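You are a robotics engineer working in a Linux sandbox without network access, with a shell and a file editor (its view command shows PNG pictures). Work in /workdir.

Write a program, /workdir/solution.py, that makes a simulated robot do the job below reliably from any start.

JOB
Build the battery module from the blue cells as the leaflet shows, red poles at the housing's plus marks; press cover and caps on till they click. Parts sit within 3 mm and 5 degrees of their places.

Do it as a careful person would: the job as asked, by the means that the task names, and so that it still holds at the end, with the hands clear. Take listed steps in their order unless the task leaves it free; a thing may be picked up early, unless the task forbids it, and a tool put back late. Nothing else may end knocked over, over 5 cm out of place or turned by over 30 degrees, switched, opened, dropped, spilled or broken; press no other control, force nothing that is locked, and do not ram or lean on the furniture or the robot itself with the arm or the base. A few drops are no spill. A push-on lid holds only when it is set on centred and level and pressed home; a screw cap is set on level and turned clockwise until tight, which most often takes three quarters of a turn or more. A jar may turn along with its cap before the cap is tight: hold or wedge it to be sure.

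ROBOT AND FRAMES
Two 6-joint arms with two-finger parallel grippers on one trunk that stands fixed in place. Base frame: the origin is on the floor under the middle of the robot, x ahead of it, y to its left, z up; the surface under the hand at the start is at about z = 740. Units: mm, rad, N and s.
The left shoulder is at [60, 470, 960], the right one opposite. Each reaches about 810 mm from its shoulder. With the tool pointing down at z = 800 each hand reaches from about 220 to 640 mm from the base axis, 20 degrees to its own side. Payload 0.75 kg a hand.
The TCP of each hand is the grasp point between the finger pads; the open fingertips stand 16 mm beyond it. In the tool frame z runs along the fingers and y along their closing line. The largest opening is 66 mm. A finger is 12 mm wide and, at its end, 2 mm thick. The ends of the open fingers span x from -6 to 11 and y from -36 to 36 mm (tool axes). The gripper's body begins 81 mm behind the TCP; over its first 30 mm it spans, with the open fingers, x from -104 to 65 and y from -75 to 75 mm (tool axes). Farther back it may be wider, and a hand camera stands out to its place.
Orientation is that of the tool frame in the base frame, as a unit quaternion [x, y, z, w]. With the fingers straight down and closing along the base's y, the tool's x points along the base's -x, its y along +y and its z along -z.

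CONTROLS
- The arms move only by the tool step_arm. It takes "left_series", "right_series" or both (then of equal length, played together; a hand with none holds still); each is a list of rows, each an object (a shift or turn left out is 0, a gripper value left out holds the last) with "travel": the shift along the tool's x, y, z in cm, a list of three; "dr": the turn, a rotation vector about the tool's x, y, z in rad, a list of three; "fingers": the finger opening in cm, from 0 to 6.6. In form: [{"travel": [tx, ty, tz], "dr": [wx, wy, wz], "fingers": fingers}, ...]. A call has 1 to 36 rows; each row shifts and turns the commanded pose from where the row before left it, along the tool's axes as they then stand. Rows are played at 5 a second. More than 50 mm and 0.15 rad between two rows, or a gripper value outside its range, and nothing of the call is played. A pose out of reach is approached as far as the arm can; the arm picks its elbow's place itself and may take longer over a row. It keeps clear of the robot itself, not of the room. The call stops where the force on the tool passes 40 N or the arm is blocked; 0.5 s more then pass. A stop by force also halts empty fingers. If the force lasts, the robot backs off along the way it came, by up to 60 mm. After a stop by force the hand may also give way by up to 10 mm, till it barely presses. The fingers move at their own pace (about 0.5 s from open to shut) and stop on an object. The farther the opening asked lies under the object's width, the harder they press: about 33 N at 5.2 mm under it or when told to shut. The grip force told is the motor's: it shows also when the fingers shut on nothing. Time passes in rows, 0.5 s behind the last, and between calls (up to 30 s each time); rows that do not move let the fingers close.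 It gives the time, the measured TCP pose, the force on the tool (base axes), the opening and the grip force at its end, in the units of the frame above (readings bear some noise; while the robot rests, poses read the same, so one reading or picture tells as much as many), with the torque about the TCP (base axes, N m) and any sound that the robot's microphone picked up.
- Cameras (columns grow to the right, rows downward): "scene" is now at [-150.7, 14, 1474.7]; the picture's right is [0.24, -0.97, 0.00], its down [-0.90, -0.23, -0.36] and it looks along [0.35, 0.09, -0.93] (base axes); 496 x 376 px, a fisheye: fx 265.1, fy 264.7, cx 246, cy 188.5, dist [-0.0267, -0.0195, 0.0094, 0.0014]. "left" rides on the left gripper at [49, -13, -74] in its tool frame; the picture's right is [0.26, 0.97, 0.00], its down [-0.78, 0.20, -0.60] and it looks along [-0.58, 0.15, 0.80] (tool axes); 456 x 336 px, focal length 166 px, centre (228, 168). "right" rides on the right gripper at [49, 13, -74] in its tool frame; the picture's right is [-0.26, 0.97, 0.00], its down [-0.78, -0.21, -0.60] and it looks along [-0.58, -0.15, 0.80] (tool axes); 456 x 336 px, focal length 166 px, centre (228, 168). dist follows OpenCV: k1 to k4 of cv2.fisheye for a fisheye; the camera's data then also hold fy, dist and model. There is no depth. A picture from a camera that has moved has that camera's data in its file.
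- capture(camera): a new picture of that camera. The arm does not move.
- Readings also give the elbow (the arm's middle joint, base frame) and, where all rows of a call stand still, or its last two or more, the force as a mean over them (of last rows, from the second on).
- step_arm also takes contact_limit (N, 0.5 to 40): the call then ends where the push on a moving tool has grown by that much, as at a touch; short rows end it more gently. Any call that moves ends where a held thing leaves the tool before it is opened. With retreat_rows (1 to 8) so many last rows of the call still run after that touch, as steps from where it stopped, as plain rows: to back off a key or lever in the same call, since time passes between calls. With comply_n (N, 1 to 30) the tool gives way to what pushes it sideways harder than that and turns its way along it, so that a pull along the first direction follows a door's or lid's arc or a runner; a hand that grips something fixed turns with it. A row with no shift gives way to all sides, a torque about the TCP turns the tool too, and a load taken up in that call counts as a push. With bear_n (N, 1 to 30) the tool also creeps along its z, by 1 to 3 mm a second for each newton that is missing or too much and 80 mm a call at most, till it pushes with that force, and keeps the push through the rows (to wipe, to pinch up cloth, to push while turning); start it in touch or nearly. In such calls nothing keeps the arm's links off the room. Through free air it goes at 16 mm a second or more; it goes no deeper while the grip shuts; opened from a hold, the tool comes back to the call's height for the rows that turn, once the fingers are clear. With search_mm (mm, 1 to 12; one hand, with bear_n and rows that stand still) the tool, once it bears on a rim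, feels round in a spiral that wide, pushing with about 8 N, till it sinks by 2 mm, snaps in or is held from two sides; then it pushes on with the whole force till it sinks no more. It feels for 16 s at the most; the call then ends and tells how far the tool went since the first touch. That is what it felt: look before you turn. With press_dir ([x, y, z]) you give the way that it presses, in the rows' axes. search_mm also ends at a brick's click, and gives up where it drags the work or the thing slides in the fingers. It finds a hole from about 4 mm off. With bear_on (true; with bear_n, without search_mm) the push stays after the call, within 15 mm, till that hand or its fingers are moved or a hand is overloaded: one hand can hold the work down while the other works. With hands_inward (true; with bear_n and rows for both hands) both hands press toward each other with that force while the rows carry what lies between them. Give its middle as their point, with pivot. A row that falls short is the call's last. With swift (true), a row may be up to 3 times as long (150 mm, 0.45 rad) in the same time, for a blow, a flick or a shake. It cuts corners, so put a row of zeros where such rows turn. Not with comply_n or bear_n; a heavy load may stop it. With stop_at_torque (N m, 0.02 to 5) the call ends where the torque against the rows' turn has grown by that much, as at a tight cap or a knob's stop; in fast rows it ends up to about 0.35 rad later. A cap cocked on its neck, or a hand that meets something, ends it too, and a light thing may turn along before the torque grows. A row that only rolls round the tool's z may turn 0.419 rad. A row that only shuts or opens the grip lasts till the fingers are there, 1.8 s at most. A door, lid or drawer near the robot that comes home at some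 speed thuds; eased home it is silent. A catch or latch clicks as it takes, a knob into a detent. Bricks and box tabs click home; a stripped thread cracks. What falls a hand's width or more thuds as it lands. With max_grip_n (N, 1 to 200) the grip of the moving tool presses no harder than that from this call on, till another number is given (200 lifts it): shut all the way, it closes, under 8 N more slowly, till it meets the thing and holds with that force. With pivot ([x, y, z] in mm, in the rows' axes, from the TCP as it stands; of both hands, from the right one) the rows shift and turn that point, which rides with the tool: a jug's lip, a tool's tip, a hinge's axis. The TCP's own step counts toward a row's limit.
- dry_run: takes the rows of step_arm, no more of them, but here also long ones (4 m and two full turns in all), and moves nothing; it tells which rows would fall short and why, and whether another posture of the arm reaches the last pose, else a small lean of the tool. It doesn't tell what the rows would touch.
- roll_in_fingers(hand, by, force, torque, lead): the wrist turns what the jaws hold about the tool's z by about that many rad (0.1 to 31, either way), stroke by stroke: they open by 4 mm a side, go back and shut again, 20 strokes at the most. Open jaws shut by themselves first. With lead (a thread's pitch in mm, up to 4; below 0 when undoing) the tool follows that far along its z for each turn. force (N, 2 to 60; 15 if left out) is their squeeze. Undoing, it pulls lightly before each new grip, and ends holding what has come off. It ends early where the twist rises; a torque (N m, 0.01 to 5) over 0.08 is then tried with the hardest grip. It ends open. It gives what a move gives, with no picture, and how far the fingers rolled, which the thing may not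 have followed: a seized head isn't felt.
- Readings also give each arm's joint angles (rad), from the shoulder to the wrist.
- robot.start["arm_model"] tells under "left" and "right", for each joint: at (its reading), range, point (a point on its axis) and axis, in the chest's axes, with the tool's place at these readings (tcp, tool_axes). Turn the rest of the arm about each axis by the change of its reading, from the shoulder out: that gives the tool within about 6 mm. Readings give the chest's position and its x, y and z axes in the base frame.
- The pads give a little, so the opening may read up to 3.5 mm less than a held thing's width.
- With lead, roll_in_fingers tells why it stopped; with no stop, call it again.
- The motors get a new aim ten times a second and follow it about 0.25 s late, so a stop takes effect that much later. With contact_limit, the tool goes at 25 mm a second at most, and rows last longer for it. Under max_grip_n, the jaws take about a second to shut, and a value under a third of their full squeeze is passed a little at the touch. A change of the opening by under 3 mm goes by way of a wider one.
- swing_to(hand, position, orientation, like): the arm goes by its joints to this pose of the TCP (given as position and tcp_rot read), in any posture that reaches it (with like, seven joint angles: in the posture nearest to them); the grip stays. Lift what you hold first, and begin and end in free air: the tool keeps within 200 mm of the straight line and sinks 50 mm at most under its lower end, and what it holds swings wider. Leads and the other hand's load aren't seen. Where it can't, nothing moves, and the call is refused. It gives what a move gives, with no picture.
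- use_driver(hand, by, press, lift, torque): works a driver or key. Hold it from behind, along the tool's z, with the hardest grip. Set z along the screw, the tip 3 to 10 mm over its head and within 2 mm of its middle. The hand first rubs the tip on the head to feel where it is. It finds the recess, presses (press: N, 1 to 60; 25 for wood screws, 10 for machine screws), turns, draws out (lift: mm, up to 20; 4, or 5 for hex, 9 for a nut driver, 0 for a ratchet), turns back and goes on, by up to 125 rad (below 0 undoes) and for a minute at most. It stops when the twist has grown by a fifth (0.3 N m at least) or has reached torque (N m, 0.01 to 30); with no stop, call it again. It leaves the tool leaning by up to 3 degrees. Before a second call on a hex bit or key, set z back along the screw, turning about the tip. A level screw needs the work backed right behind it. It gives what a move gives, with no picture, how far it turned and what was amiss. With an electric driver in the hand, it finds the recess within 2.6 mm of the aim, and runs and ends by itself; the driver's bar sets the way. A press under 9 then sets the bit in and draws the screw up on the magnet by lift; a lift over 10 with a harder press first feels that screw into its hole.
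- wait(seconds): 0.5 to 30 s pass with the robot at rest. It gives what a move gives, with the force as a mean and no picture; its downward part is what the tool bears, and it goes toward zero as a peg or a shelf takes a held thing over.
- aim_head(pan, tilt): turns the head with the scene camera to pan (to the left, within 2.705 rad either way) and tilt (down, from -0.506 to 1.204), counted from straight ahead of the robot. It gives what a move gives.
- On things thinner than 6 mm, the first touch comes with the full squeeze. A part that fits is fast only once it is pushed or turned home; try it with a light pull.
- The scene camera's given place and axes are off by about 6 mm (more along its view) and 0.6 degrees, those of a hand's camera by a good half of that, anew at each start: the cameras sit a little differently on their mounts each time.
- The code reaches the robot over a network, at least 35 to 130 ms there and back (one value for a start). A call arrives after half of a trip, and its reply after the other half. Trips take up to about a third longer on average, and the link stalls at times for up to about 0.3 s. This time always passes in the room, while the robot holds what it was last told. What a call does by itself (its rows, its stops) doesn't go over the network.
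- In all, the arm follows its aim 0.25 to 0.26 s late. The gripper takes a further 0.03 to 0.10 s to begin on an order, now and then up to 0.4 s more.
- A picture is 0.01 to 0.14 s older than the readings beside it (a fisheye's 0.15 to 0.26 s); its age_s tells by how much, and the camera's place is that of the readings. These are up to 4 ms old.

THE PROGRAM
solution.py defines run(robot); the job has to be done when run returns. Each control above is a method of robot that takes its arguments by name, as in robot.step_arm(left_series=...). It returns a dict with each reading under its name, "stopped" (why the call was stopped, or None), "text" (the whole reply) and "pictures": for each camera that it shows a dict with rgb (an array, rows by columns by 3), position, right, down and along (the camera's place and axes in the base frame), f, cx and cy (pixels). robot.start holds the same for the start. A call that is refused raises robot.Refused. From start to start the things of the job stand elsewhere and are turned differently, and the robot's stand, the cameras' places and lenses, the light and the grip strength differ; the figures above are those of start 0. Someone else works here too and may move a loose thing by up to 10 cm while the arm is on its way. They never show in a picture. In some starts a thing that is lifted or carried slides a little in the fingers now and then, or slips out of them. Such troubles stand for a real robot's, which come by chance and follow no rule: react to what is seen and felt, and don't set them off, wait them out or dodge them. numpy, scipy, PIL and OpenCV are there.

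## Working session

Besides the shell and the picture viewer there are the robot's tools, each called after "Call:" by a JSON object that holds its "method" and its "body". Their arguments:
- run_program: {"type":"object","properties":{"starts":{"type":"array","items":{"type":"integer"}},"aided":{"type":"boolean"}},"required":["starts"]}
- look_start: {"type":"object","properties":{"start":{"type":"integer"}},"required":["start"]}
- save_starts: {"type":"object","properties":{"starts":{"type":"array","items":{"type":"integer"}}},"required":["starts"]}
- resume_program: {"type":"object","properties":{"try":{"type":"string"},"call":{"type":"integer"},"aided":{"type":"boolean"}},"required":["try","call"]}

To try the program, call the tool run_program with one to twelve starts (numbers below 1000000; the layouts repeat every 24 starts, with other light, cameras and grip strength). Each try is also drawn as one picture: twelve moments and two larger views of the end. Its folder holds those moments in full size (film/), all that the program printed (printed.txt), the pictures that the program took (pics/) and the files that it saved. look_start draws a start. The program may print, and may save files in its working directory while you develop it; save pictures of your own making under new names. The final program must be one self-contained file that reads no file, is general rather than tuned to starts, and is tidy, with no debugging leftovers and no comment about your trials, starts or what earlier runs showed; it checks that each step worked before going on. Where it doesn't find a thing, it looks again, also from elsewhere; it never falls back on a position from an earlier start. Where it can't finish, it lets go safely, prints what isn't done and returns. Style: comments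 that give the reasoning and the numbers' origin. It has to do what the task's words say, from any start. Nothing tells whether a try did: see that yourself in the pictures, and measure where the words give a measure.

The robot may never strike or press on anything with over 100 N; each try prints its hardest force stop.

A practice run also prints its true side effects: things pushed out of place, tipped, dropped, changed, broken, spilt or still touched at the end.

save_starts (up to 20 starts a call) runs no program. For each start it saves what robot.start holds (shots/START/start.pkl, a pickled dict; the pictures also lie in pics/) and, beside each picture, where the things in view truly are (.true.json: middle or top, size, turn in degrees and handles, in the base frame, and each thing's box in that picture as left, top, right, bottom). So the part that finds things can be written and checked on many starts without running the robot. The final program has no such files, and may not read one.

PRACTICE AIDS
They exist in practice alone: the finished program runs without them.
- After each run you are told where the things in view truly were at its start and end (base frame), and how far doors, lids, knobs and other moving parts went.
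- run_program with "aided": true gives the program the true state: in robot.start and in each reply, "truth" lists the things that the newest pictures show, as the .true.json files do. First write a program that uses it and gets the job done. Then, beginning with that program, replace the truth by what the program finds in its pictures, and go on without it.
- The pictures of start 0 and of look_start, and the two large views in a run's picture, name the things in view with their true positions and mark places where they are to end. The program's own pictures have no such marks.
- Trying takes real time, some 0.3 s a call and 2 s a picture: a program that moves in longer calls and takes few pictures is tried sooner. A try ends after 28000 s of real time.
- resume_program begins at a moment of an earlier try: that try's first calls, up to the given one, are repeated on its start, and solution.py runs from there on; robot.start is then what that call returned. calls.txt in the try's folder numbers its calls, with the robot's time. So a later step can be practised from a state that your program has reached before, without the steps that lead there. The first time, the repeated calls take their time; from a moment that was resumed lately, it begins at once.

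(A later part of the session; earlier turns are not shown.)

Call:
{"method": "run_program", "body": {"starts": [104,105,106,107,108,109], "aided": true}}

```text
start 104: the program ran to its end; ended at 1648 s after 643 calls; force stops 0; side effects: none; picture: runs/016_start104/film.png
truly, at the start (base frame, mm): blue cell middle [325.0, 216.0, 791.0], turned 25.0 degrees; blue cell middle [445.0, 396.0, 797.0], turned 66.0 degrees; blue cell middle [396.0, 532.0, 791.0], turned 118.0 degrees; blue cell middle [608.0, 154.0, 791.0], turned -89.0 degrees; blue cell middle [559.0, 391.0, 797.0], turned 72.0 degrees; blue cell middle [614.0, 459.0, 791.0], turned 21.0 degrees; busbar carrier middle [331.0, -33.0, 749.0], turned 89.0 degrees; copper strap middle [383.0, -207.0, 745.0], turned 1.0 degrees; copper strap middle [388.0, -23.0, 745.0], turned 59.0 degrees; copper strap middle [561.0, -231.0, 745.0], turned 167.0 degrees; copper strap middle [372.0, -279.0, 745.0], turned -62.0 degrees; copper strap middle [499.0, -346.0, 745.0], turned -137.0 degrees; silver strap middle [317.0, -196.0, 745.0], turned -166.0 degrees; silver strap middle [414.0, -386.0, 745.0], turned -43.0 degrees; busbar cover middle [467.0, -197.0, 748.0], turned -85.0 degrees; red pole cap middle [329.0, 112.0, 750.0], turned -124.0 degrees
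truly, at the end (base frame, mm): blue cell middle [485.0, 35.0, 801.0], turned 90.0 degrees; blue cell middle [485.0, 4.0, 801.0], turned -90.0 degrees; blue cell middle [485.0, 65.0, 801.0], turned -90.0 degrees; blue cell middle [485.0, -25.0, 801.0], turned 90.0 degrees; blue cell middle [485.0, 95.0, 801.0], turned 90.0 degrees; blue cell middle [485.0, 125.0, 801.0], turned -90.0 degrees; busbar carrier middle [484.0, 50.0, 849.0], turned -90.0 degrees; copper strap middle [383.0, -207.0, 745.0], turned 1.0 degrees; copper strap middle [500.0, 49.0, 850.0], turned -90.0 degrees; copper strap middle [500.0, -11.0, 850.0], turned 90.0 degrees; copper strap middle [500.0, 109.0, 850.0], turned -91.0 degrees; silver strap middle [414.0, -386.0, 745.0], turned -43.0 degrees; busbar cover middle [467.0, -197.0, 748.0], turned -85.0 degrees; black pole cap middle [629.0, 206.0, 750.0], turned -49.0 degrees; mica strip middle [340.0, 765.0, 751.0], turned -89.0 degrees; mica strip middle [425.0, 765.0, 751.0], turned -90.0 degrees
Not done: copper strap, copper strap, silver strap, silver strap, cover, red cap, black cap

start 105: the program ran to its end; ended at 1370 s after 549 calls; force stops 0; side effects: none; picture: runs/016_start105/film.png
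truly, at the start (base frame, mm): blue cell middle [467.0, 276.0, 797.0], turned -175.0 degrees; blue cell middle [395.0, 255.0, 797.0], turned -90.0 degrees; blue cell middle [394.0, 438.0, 753.0], turned 94.0 degrees; blue cell middle [589.0, 60.0, 791.0], turned 47.0 degrees; blue cell middle [701.0, 251.0, 791.0], turned -167.0 degrees; blue cell middle [632.0, 342.0, 791.0], turned -79.0 degrees; busbar carrier middle [593.0, -257.0, 761.0], turned -84.0 degrees; copper strap middle [606.0, -15.0, 745.0], turned 105.0 degrees; copper strap middle [397.0, -122.0, 745.0], turned -119.0 degrees; copper strap middle [551.0, -201.0, 745.0], turned 59.0 degrees; copper strap middle [333.0, 23.0, 745.0], turned 77.0 degrees; copper strap middle [325.0, -220.0, 745.0], turned 151.0 degrees; silver strap middle [307.0, -124.0, 745.0], turned 141.0 degrees; silver strap middle [336.0, -56.0, 745.0], turned 28.0 degrees; busbar cover middle [391.0, -387.0, 748.0], turned 85.0 degrees; red pole cap middle [299.0, 203.0, 750.0], turned 62.0 degrees
truly, at the end (base frame, mm): blue cell middle [486.0, 25.0, 801.0], turned -90.0 degrees; blue cell middle [485.0, -96.0, 801.0], turned -90.0 degrees; blue cell middle [485.0, -35.0, 801.0], turned -90.0 degrees; blue cell middle [485.0, -125.0, 801.0], turned 90.0 degrees; blue cell middle [486.0, -5.0, 801.0], turned 90.0 degrees; blue cell middle [486.0, -66.0, 801.0], turned 90.0 degrees; busbar carrier middle [485.0, -50.0, 849.0], turned -90.0 degrees; busbar cover middle [485.0, -50.0, 852.0], turned -90.0 degrees; black pole cap middle [468.0, -155.0, 857.0], turned 135.0 degrees; mica strip middle [340.0, 665.0, 751.0], turned -89.0 degrees; mica strip middle [425.0, 665.0, 751.0], turned -90.0 degrees; end block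 middle [340.0, 840.0, 756.0], turned -90.0 degrees; mica strip middle [510.0, 665.0, 751.0], turned -89.0 degrees
The module is built.

start 106: the program ran to its end; ended at 945 s after 430 calls; force stops 0; side effects: none; picture: runs/016_start106/film.png
truly, at the start (base frame, mm): blue cell middle [428.0, 253.0, 797.0], turned -84.0 degrees; blue cell middle [515.0, 298.0, 797.0], turned 110.0 degrees; blue cell middle [453.0, 501.0, 791.0], turned 156.0 degrees; blue cell middle [687.0, 193.0, 753.0], turned -171.0 degrees; blue cell middle [683.0, 297.0, 791.0], turned 176.0 degrees; blue cell middle [598.0, 479.0, 753.0], turned -79.0 degrees; busbar carrier middle [398.0, -275.0, 749.0], turned -162.0 degrees; copper strap middle [434.0, -450.0, 745.0], turned -41.0 degrees; copper strap middle [403.0, -74.0, 745.0], turned -88.0 degrees; copper strap middle [451.0, -96.0, 745.0], turned -73.0 degrees; copper strap middle [589.0, -248.0, 745.0], turned 22.0 degrees; copper strap middle [373.0, -408.0, 745.0], turned 88.0 degrees; silver strap middle [551.0, -187.0, 745.0], turned 85.0 degrees; silver strap middle [444.0, -325.0, 745.0], turned 95.0 degrees; busbar cover middle [663.0, -97.0, 748.0], turned 85.0 degrees; red pole cap middle [411.0, 24.0, 750.0], turned -144.0 degrees
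truly, at the end (base frame, mm): blue cell middle [535.0, -45.0, 801.0], turned -90.0 degrees; blue cell middle [535.0, 45.0, 801.0], turned 90.0 degrees; blue cell middle [536.0, 75.0, 801.0], turned -90.0 degrees; blue cell middle [534.0, -74.0, 801.0], turned 89.0 degrees; blue cell middle [535.0, -14.0, 801.0], turned 90.0 degrees; blue cell middle [536.0, 15.0, 801.0], turned -90.0 degrees; busbar carrier middle [534.0, 1.0, 849.0], turned -91.0 degrees; busbar cover middle [534.0, 1.0, 852.0], turned -91.0 degrees; black pole cap middle [517.0, -104.0, 857.0], turned 73.0 degrees; mica strip middle [390.0, 715.0, 751.0], turned -89.0 degrees; mica strip middle [475.0, 715.0, 751.0], turned -89.0 degrees
The module is built.

start 107: the program ran to its end; ended at 877 s after 363 calls; force stops 0; side effects: none; picture: runs/016_start107/film.png
truly, at the start (base frame, mm): blue cell middle [321.0, 14.0, 791.0], turned 36.0 degrees; blue cell middle [470.0, 235.0, 797.0], turned -106.0 degrees; blue cell middle [395.0, 340.0, 797.0], turned 90.0 degrees; blue cell middle [678.0, 159.0, 791.0], turned 74.0 degrees; blue cell middle [638.0, 239.0, 791.0], turned 110.0 degrees; blue cell middle [631.0, 314.0, 791.0], turned 111.0 degrees; busbar carrier middle [577.0, -350.0, 761.0], turned -90.0 degrees; copper strap middle [572.0, 14.0, 745.0], turned -92.0 degrees; copper strap middle [395.0, -182.0, 745.0], turned 93.0 degrees; copper strap middle [322.0, -334.0, 745.0], turned 95.0 degrees; copper strap middle [457.0, -495.0, 745.0], turned 42.0 degrees; silver strap middle [489.0, -254.0, 745.0], turned 24.0 degrees; silver strap middle [341.0, -163.0, 745.0], turned 55.0 degrees; busbar cover middle [403.0, -305.0, 748.0], turned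 -89.0 degrees; red pole cap middle [300.0, 163.0, 750.0], turned -76.0 degrees; black pole cap middle [353.0, 102.0, 750.0], turned -113.0 degrees
truly, at the end (base frame, mm): blue cell middle [485.0, 25.0, 801.0], turned -90.0 degrees; blue cell middle [486.0, -35.0, 801.0], turned -90.0 degrees; blue cell middle [485.0, -95.0, 801.0], turned -90.0 degrees; blue cell middle [485.0, -125.0, 801.0], turned 90.0 degrees; blue cell middle [485.0, -65.0, 801.0], turned 90.0 degrees; blue cell middle [486.0, -5.0, 801.0], turned 90.0 degrees; busbar carrier middle [485.0, -51.0, 849.0], turned -90.0 degrees; copper strap middle [502.0, 10.0, 850.0], turned -90.0 degrees; silver strap middle [470.0, 40.0, 850.0], turned -89.0 degrees; busbar cover middle [485.0, -51.0, 852.0], turned 90.0 degrees; red pole cap middle [469.0, 54.0, 857.0], turned -33.0 degrees; mica strip middle [340.0, 665.0, 751.0], turned -89.0 degrees; mica strip middle [425.0, 665.0, 751.0], turned -90.0 degrees; end block middle [340.0, 840.0, 756.0], turned -90.0 degrees; mica strip middle [510.0, 665.0, 751.0], turned -89.0 degrees
The module is built.

start 108: the program ran to its end; ended at 964 s after 411 calls; force stops 0; side effects: none; picture: runs/016_start108/film.png
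truly, at the start (base frame, mm): blue cell middle [371.0, 114.0, 794.0], turned -159.0 degrees; blue cell middle [321.0, 264.0, 794.0], turned -73.0 degrees; blue cell middle [414.0, 292.0, 797.0], turned 103.0 degrees; blue cell middle [535.0, 170.0, 797.0], turned -90.0 degrees; blue cell middle [535.0, 255.0, 797.0], turned 90.0 degrees; blue cell middle [528.0, 303.0, 797.0], turned -82.0 degrees; busbar carrier middle [541.0, -327.0, 761.0], turned 90.0 degrees; copper strap middle [401.0, -463.0, 745.0], turned 134.0 degrees; copper strap middle [633.0, -224.0, 745.0], turned -100.0 degrees; copper strap middle [457.0, -512.0, 745.0], turned -133.0 degrees; silver strap middle [367.0, 40.0, 745.0], turned -171.0 degrees; silver strap middle [374.0, -91.0, 745.0], turned -66.0 degrees; busbar cover middle [388.0, -302.0, 748.0], turned -107.0 degrees; red pole cap middle [397.0, -6.0, 750.0], turned -85.0 degrees; black pole cap middle [617.0, 153.0, 750.0], turned 45.0 degrees; module housing middle [485.0, -50.0, 793.0], turned -90.0 degrees
truly, at the end (base frame, mm): blue cell middle [486.0, 26.0, 801.0], turned -91.0 degrees; blue cell middle [486.0, -94.0, 801.0], turned -90.0 degrees; blue cell middle [485.0, -5.0, 801.0], turned 90.0 degrees; blue cell middle [485.0, -124.0, 801.0], turned 90.0 degrees; blue cell middle [485.0, -64.0, 801.0], turned 90.0 degrees; blue cell middle [486.0, -34.0, 801.0], turned -89.0 degrees; busbar carrier middle [486.0, -49.0, 849.0], turned -91.0 degrees; silver strap middle [470.0, 41.0, 850.0], turned -92.0 degrees; busbar cover middle [486.0, -49.0, 852.0], turned 89.0 degrees; red pole cap middle [471.0, 56.0, 857.0], turned 179.0 degrees; black pole cap middle [469.0, -154.0, 857.0], turned 113.0 degrees;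 mica strip middle [340.0, 665.0, 751.0], turned -89.0 degrees; mica strip middle [425.0, 665.0, 751.0], turned -90.0 degrees; end block middle [340.0, 840.0, 756.0], turned -90.0 degrees
The module is built.

start 109: the program ran to its end; ended at 1107 s after 402 calls; force stops 0; side effects: none; picture: runs/016_start109/film.png
truly, at the start (base frame, mm): blue cell middle [342.0, 115.0, 759.0], turned -175.0 degrees; blue cell middle [316.0, 249.0, 791.0], turned 134.0 degrees; blue cell middle [460.0, 334.0, 797.0], turned -19.0 degrees; blue cell middle [540.0, 146.0, 783.0], turned -120.0 degrees; blue cell middle [535.0, 305.0, 797.0], turned 90.0 degrees; blue cell middle [535.0, 390.0, 797.0], turned -90.0 degrees; busbar carrier middle [566.0, -319.0, 761.0], turned -87.0 degrees; copper strap middle [372.0, 120.0, 745.0], turned -177.0 degrees; copper strap middle [394.0, -310.0, 745.0], turned -34.0 degrees; copper strap middle [326.0, -463.0, 745.0], turned -177.0 degrees; copper strap middle [340.0, 25.0, 745.0], turned 55.0 degrees; copper strap middle [406.0, -409.0, 745.0], turned -20.0 degrees; silver strap middle [397.0, -245.0, 745.0], turned 80.0 degrees; silver strap middle [323.0, -201.0, 745.0], turned -128.0 degrees; busbar cover middle [483.0, -252.0, 748.0], turned -89.0 degrees; red pole cap middle [576.0, 42.0, 750.0], turned 5.0 degrees
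truly, at the end (base frame, mm): blue cell middle [485.0, -46.0, 801.0], turned -90.0 degrees; blue cell middle [484.0, 74.0, 801.0], turned -90.0 degrees; blue cell middle [484.0, 44.0, 801.0], turned 90.0 degrees; blue cell middle [484.0, -76.0, 801.0], turned 90.0 degrees; blue cell middle [484.0, -16.0, 801.0], turned 90.0 degrees; blue cell middle [485.0, 14.0, 801.0], turned -90.0 degrees; busbar carrier middle [484.0, -1.0, 849.0], turned -90.0 degrees; copper strap middle [499.0, 59.0, 850.0], turned -91.0 degrees; silver strap middle [467.0, 89.0, 850.0], turned 93.0 degrees; busbar cover middle [484.0, -1.0, 852.0], turned -90.0 degrees; mica strip middle [340.0, 715.0, 751.0], turned -89.0 degrees; mica strip middle [425.0, 715.0, 751.0], turned -89.0 degrees
Not done: red cap, black cap
```

```bash
cd /workdir && wc -l src/*.py dev/*.py && ls runs/ | tail -20
```

```text
   145 src/a_geometry.py
   237 src/b_shapes.py
   245 src/c_pictures.py
   512 src/d_world.py
   171 src/e_plans.py
   202 src/f_arms.py
   355 src/g_job.py
    41 dev/cm.py
    33 dev/cm2.py
    16 dev/cm3.py
    20 dev/col1.py
     8 dev/col2.py
    20 dev/col3.py
    19 dev/col4.py
   475 dev/e1.py
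    46 dev/em.py
    49 dev/em2.py
    27 dev/ex.py
    44 dev/fit2.py
    59 dev/fitall.py
    59 dev/fitall2.py
    71 dev/fitfinger.py
    19 dev/fr.py
    10 dev/fr2.py
    16 dev/fr3.py
    26 dev/fr4.py
    14 dev/grip1.py
     1 dev/head.py
    76 dev/kin.py
    17 dev/lay.py
   101 dev/models0.py
    14 dev/mont.py
    12 dev/ortho.py
    15 dev/plot.py
    25 dev/prep.py
    65 dev/prep2.py
    19 dev/rect.py
    10 dev/rep.py
    13 dev/show.py
    24 dev/snap.py
  1867 dev/sol.py
  1768 dev/sol_old.py
    25 dev/survey_run.py
    17 dev/t1.py
    16 dev/t2.py
    10 dev/t3.py
    15 dev/t4.py
    12 dev/t5.py
    11 dev/t6.py
    87 dev/tail.py
    18 dev/tcol.py
     8 dev/thouse.py
    13 dev/tleaf.py
    14 dev/tlook.py
    25 dev/tmount.py
    39 dev/tplan.py
    56 dev/tsurvey.py
   122 dev/vis0.py
  7454 total
011_start70
011_start71
012_start4
013_start72
013_start76
014_start100
014_start101
014_start102
014_start103
014_start96
014_start97
014_start98
014_start99
015_start4
016_start104
016_start105
016_start106
016_start107
016_start108
016_start109
```

```bash
cd /workdir && cat src/g_job.py
```

```text
# ------------------------------------------------------------------------------------------------------------- the job

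def hand_pose(side, x, y, z, yaw, lean):
    """A pose given for the left hand, mirrored for the right one."""
    sign = 1 if side == "left" else -1
    return shift((x, sign * y, z)) @ turn(Z, sign * yaw * DEG) @ turn(Y, -lean * DEG) @ DOWN


PARKED = (220, 560, 1080, 30, 0)
# Views that between them show the whole mat from two sides or more, and turn every joint so that its zero can be told.
TOUR = ((370, 140, 980, -15, 8), (330, 110, 970, -125, -5), (470, 250, 980, -90, 10), (520, 110, 980, -50, 28),
        (600, 230, 1020, -15, 22), (560, 330, 1020, 110, -8), (540, 450, 1020, 0, 0), (350, 400, 990, 20, -12),
        (300, 300, 990, -140, -15))
FINGERTIPS = TIP + grid([0], both(10), [0])
VIEWS = pinches([(0, 0, 0)], range(0, 360, 30), (0, 15, 30, 45), 66, 66)
VIEWS.poses = VIEWS.poses @ shift((40, 0, -170))    # from there the spot shows well clear of the fingers
PRESSED = (COVER, RED_CAP, BLACK_CAP)
RUN_UP = 15.0           # joints stick in short moves, so a part is lined up while it comes down this far


@dataclass(eq=False)
class Step:
    """One part of the leaflet, at its place in the housing's axes."""
    kind: Kind
    place: tuple
    yaws: tuple                 # degrees; all of these are right
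    entry: float                # how far above its place it first meets the module
    part: Thing = None

    @property
    def lift(self):
        return 112 if self.kind is CELL else self.entry + RUN_UP    # a cell has to pass over the studs of the others

    @property
    def marks(self):
        """The points by which the part's place is judged."""
        return self.kind.studs if self.kind is CELL else self.kind.holes


def leaflet():
    """Cells 1, 3 and 5 red pole forward, 2, 4 and 6 the other way; the straps then join all six in a row."""
    steps = [Step(CELL, (SLOTS[slot], 0, FLOOR), (180 * (slot % 2),), 45) for slot in (0, 2, 4, 1, 3, 5)]
    steps.append(Step(CARRIER, (0, 0, 94), (0,), 11))
    steps += [Step(COPPER_STRAP, (x, POLE, 98.7), (0, 180), 6.5) for x in (-60, 0, 60)]
    steps += [Step(COPPER_STRAP, (x, -POLE, 98.7), (0, 180), 6.5) for x in both(30)]
    steps += [Step(SILVER_STRAP, (x, -POLE, 98.7), (0, 180), 13.5) for x in both(90)]
    steps.append(Step(COVER, (0, 0, 98), (0, 180), 10))
    return steps + [Step(kind, (x, -POLE, 100.7), tuple(range(0, 360, 20)), 11.5)
                    for kind, x in zip((RED_CAP, BLACK_CAP), both(END_STUD))]


def squared(kind, pose):
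    """A part's pose in the tool once the jaws have shut: they turn its nearest pair of faces flat against them."""
    closing = pose[1, :3]
    faces = unit(closing * (1, 1, 0)) if kind in (RED_CAP, BLACK_CAP) else np.eye(3)[np.abs(closing).argmax()]
    normal = pose[:3, :3] @ faces * np.sign(faces @ closing)
    pose = shift(TIP) @ twist(np.r_[0, 0, 0, unit(np.cross(normal, Y)) * np.arccos(min(normal[1], 1))]) @ shift(-TIP) @ pose
    return shift(-apply(pose, kind.shape.middle[None])[0, 1] * Y) @ pose


class Job:
    def __init__(self, robot):
        self.robot, self.world, self.palette = robot, World(), Palette()
        self.arms = {side: Arm(robot, self.world, side) for side in SIDES}
        self.steps = leaflet()
        self.lost = []          # kinds of parts that went astray, each with the spot where it was last known

    # ---- looking

    def park(self, side):
        arm, pose = self.arms[side], hand_pose(side, *PARKED)
        if np.abs(arm.off(pose, FINGERTIPS)).max() > 40:
            arm.travel(pose)

    def use(self, side):
        """Only one arm is over the table at a time."""
        self.park(SIDES[side == "left"])
        return self.arms[side]

    def overview(self):
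        for side in SIDES:
            self.park(side)
        picture = Picture("scene", self.robot.capture(camera="scene")["pictures"]["scene"], self.palette, None)
        self.world.place_camera(picture)
        return picture

    def tour(self):
        for side in SIDES:
            arm = self.use(side)
            for view in TOUR:
                arm.travel(hand_pose(side, *view), 66)
                yield arm.capture()

    def look_round(self, spot):
        """Pictures of a spot from up to three sides, by the hand that gets there best."""
        relief, place = self.world.relief(), shift((*spot[:2], np.clip(spot[2], TABLE + 20, TABLE + 70)))
        costs = {side: effort(self.world, relief, side, VIEWS, place[None], 0).reshape(3, -1) for side in SIDES}
        side = min(SIDES, key=lambda side: np.minimum(costs[side].min(1), 20).sum())
        for poses, sector in zip(VIEWS.poses.reshape(3, -1, 4, 4), costs[side]):
            if sector.min() < HOPELESS:
                self.use(side).travel(place @ poses[sector.argmin()], 66)
                yield self.arms[side].capture()

    def survey(self):
        self.robot.aim_head(pan=0.05, tilt=0.85)
        picture = self.overview()
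        self.world.find_station(picture)
        self.world.take_stock([picture, *self.tour()])

    def search(self, kind, spot=None):
        """Looks for missing parts of a kind: round the spot where one was last, then over the whole mat."""
        world, pictures = self.world, []
        for near, views in ([] if spot is None else [((spot, 150), self.look_round(spot))]) + [(None, self.tour())]:
            if not world.missing(kind):
                return
            for picture in views:
                world.observe(picture)
                pictures.append(picture)
            known = world.things.copy()
            world.find_parts(pictures, [kind], near=near, unusual=True)
            world.weed_out([thing for thing in world.things if thing not in known], pictures)

    def look(self, arm, part):
        """Measures a part, and all else in view, with the hand's camera. Returns whether the part is there."""
        return self.world.measure(part, arm.capture())

    def lose(self, part, spot, why):
        self.world.things.remove(part)
        self.lost.append((part.kind, spot))
        raise Setback(f"the {part.kind.name} {why}")

    # ---- where parts belong

    def places(self, step):
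        """The poses at which a step's part may end, fitted to the studs as they truly stand."""
        housing, pose = self.world.housing.pose, shift(step.place)
        if step.kind is not CELL:
            studs = np.vstack([apply(inv(housing) @ done.part.pose, done.kind.studs)[:, :2]
                               for done in self.steps if done.part and done.kind.studs is not None] + [np.zeros(2)])
            holes = step.kind.holes[:, :2]
            misses = studs[None] - (holes + step.place[:2])[:, None]
            misses = misses[np.arange(len(holes)), np.linalg.norm(misses, axis=2).argmin(1)]
            if np.abs(misses).max() < 6:
                rows = np.vstack([[(1, 0, -y), (0, 1, x)] for x, y in holes])
                x, y, yaw = np.linalg.lstsq(rows, misses.ravel(), rcond=None)[0]
                pose = pose @ shift((x, y, 0)) @ turn(Z, yaw)
        return housing @ pose @ turn(Z, np.array(step.yaws) * DEG)

    def misfit(self, step, pose):
        """Below 1 where a part at this pose sits in its place. One that rests on a stud or rim is 4 mm higher or more."""
        misses = np.abs(apply(pose, step.marks) - apply(self.places(step), step.marks)) / (3.5, 3.5, 3)
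        return max(misses.max((1, 2)).min(), np.arccos(min(pose[2, 2], 1)) / (10 * DEG))

    def on_module(self, part):
        return (np.abs(apply(inv(self.world.housing.pose), part.middle[None])[0, :2]) < (125, 38)).all()

    # ---- handling

    def pick(self, leg):
        arm, part, grasp = self.use(leg.side), leg.part, leg.grasp.poses[0]
        planned = part.pose @ grasp
        arm.travel(shift(HOVER * Z) @ planned, leg.grasp.opening)
        if not self.look(arm, part):
            self.lose(part, planned[:3, 3], "is not where it was")
        if np.abs(apply(part.pose @ grasp, FINGERTIPS) - apply(planned, FINGERTIPS)).max() > 7:
            raise Setback(f"the {part.kind.name} lies otherwise than was thought")
        # The fingertips had better graze the mat than miss the edge of a thin part.
        target, allowance = part.pose @ grasp, -0.7 * Z
        for height in (HOVER - RUN_UP, RUN_UP, RUN_UP):
            arm.lower(shift(allowance) @ target, height, GENTLE)
            miss = arm.off(target, TIP[None])[0]
            if np.abs(miss[:2]).max() < 2.2 and miss[2] < (0.8 if part.kind is CARRIER else 2):
                break
            allowance = allowance - np.clip(miss, -4, 4) / 2
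        if np.abs(miss).max() > 7:
            raise Setback(f"the fingers don't get down to the {part.kind.name}")
        arm.grip(0)
        if not 0.55 * leg.grasp.width < arm.gap < leg.grasp.width + 6:
            missed = f"the fingers shut to {arm.gap:.1f} mm, not on the {part.kind.name}"
            arm.grip(leg.grasp.opening)
            raise Setback(missed)
        part.pose, part.hand, arm.held = squared(part.kind, inv(arm.tool) @ part.pose), arm.side, part
        self.world.doubt(part, spread((1, 0.5, 1), (1.5, 3, 1.5)))
        arm.rise(HOVER)
        self.check_hold(arm)
        return arm

    def check_hold(self, arm):
        """Measures anew how the part sits in the fingers, since it may slide at any time."""
        if arm.gap < 4 or not self.look(arm, arm.held):
            raise Setback(f"the {arm.held.kind.name} doesn't sit in the hand as it should")

    def holding(self, arm):
        return Grasps(inv(arm.held.pose)[None], np.zeros(1), arm.gap, min(arm.gap + 9, 66))

    def easiest(self, arm, poses, lift=HOVER):
        """Which of the poses the held part is best brought to, and at what cost."""
        costs = effort(self.world, self.world.relief(), arm.side, self.holding(arm), poses, lift)[0]
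        return costs.argmin(), costs.min()

    def let_go(self, arm):
        """Opens the fingers, rises, and looks at the part where it stays."""
        part, opening = arm.held, self.holding(arm).opening
        part.pose, part.hand, arm.held = arm.tool @ part.pose, None, None
        self.world.doubt(part, spread(1, 1.5))
        arm.grip(opening)
        arm.rise(HOVER)
        if not self.look(arm, part):
            self.lose(part, part.middle, "did not stay where it was put")

    def put_down(self, arm, stop=None):
        """Sets the held part on the mat: at the planned stop if the hand can get there as it now holds it."""
        part = arm.held
        if stop is None or self.easiest(arm, stop[None])[1] >= HOPELESS:
            stops = free_places(self.world, self.world.relief(), part.kind, 3000)
            stop = stops[self.easiest(arm, stops)[0]]
        arm.travel(shift(HOVER * Z) @ stop @ inv(part.pose))
        self.look(arm, part)
        arm.lower(shift(-Z) @ stop @ inv(part.pose), HOVER - RUN_UP, 2 * CREEP)
        self.let_go(arm)

    def build_in(self, arm, step):
        part = arm.held
        choice, cost = self.easiest(arm, self.places(step), step.lift)
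        if cost >= 1.4 * HOPELESS:
            raise Setback(f"the {part.kind.name} can't be built in as it is held")

        def above(height):
            return shift(height * Z) @ self.places(step)[choice] @ inv(part.pose)

        def height():
            return arm.off(above(0), apply(part.pose, step.marks))[:, 2].mean()

        arm.travel(above(step.lift))
        if step.kind is CELL:
            self.check_hold(arm)
            arm.move(arm.line(above(step.lift - 6), above(step.entry + RUN_UP)))
        # A cell first goes only 12 mm into its slot: if it lands on the rim instead, it pushes with about 10 N.
        depth = step.entry - 12 if step.kind is CELL else -2
        for attempt in range(5):
            self.check_hold(arm)
            arm.sounds = ""
            arm.lower(above(depth), step.entry + 3 - depth, CREEP)
            note("down", arm.off(above(max(depth, 0)), apply(part.pose, step.marks)).mean(0))
            if attempt and height() > max(depth, 0) + 3 and "snap" not in arm.sounds:
                arm.feel_for_hole()
                note("searched", arm.off(above(max(depth, 0)), apply(part.pose, step.marks)).mean(0))
            if step.kind is CELL and height() < step.entry - 5:
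                arm.play(arm.line(above(-2)), GENTLE)
                note("down", arm.off(above(0), apply(part.pose, step.marks)).mean(0))
            for force in (10, 18, 26) if step.kind in PRESSED else ():
                if "snap" not in arm.sounds and height() < step.entry - 3:
                    arm.press(force)
                    note("pressed", force, arm.off(above(0), apply(part.pose, step.marks)).mean(0))
            if "snap" in arm.sounds and step.kind in PRESSED:
                break
            self.check_hold(arm)
            note("held misfit", self.misfit(step, arm.tool @ part.pose))
            if self.misfit(step, arm.tool @ part.pose) < 1 and step.kind not in PRESSED:
                break
            arm.rise(step.entry + RUN_UP - height())
        else:
            raise Setback(f"the {part.kind.name} does not go into its place")
        self.let_go(arm)
        note("misfit", self.misfit(step, part.pose), untwist(inv(self.places(step)[choice]) @ part.pose)[:3])
        if self.misfit(step, part.pose) >= 1 and step.kind not in PRESSED:
            raise Setback(f"the {part.kind.name} does not sit in its place")
        step.part, part.built_in = part, True
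        if step.kind not in PRESSED:
            self.world.tie(part, self.world.housing, self.places(step)[choice], spread((1.5, 1.5, 0.4), (0.4, 0.4, 2)))

    def recover(self):
        """Brings the hands into a known state, empty and clear of everything, and finds what went astray."""
        for arm in self.arms.values():
            if arm.held and arm.gap < 4:
                self.world.things.remove(arm.held)
                self.lost.append((arm.held.kind, arm.tool[:3, 3] * (1, 1, 0)))
                arm.held = None
            if arm.held:
                self.put_down(arm)
        while self.lost:
            self.search(*self.lost.pop())

    def attempt(self, action, *arguments, tries=10):
        """Repeats an action until it tells that it is through."""
        for _ in range(tries):
            try:
                self.recover()
                if action(*arguments):
                    return True
            except Setback as setback:
                print("Setback:", setback)
        return False

    # ---- the order of work

    def make_room(self, part):
        """Moves a part that the finished module would shut in, while the housing is still empty."""
        world = self.world
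        if part not in world.things:
            return True
        others = [thing for thing in world.things if thing is not part]
        module = [Thing(step.kind, self.places(step)[0], None) for step in self.steps]
        later = Relief([thing for thing in others if thing.kind not in (CELL, CARRIER)] + module)
        if min(effort(world, later, side, grasps, part.pose[None]).min()
               for side in SIDES for grasps in GRASPS[part.kind]) < 9:
            return True
        step = next(step for step in self.steps if step.kind is part.kind)
        leg = plan(world, [part], self.places(step), step.lift, Relief(others + module))
        note("ROOM", leg)
        if leg.cost < HOPELESS:
            self.put_down(self.pick(leg), leg.stop)
        return True

    def advance(self, step):
        """Takes a part one leg nearer to the step's place. Returns whether it is there."""
        def loose():
            return [part for part in self.world.all_of(step.kind) if not part.built_in]

        if not loose():
            self.search(step.kind)
        if not loose():
            raise Setback(f"no {step.kind.name} is to be seen")
        parts = [part for part in loose() if self.on_module(part)][:1] or loose()
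        leg = plan(self.world, parts, self.places(step), step.lift)
        note("LEG", leg)
        if leg.cost >= 1.4 * HOPELESS:
            self.lose(leg.part, leg.part.middle, "can't be reached")
        arm = self.pick(leg)
        if leg.stop is None:
            self.build_in(arm, step)
        else:
            self.put_down(arm, leg.stop)
        return step.part is not None

    def build(self):
        self.survey()
        for kind in (CARRIER, COVER) + SMALL:
            for part in self.world.all_of(kind):
                self.attempt(self.make_room, part, tries=3)
        for step in self.steps:
            if not self.attempt(self.advance, step):
                return


def run(robot):
    job = Job(robot)
    job.build()
    job.attempt(lambda: True, tries=2)
    for side in SIDES:
        job.park(side)
    undone = [step.kind.name for step in job.steps if not step.part]
    print("Not done: " + ", ".join(undone) if undone else "The module is built.")
```

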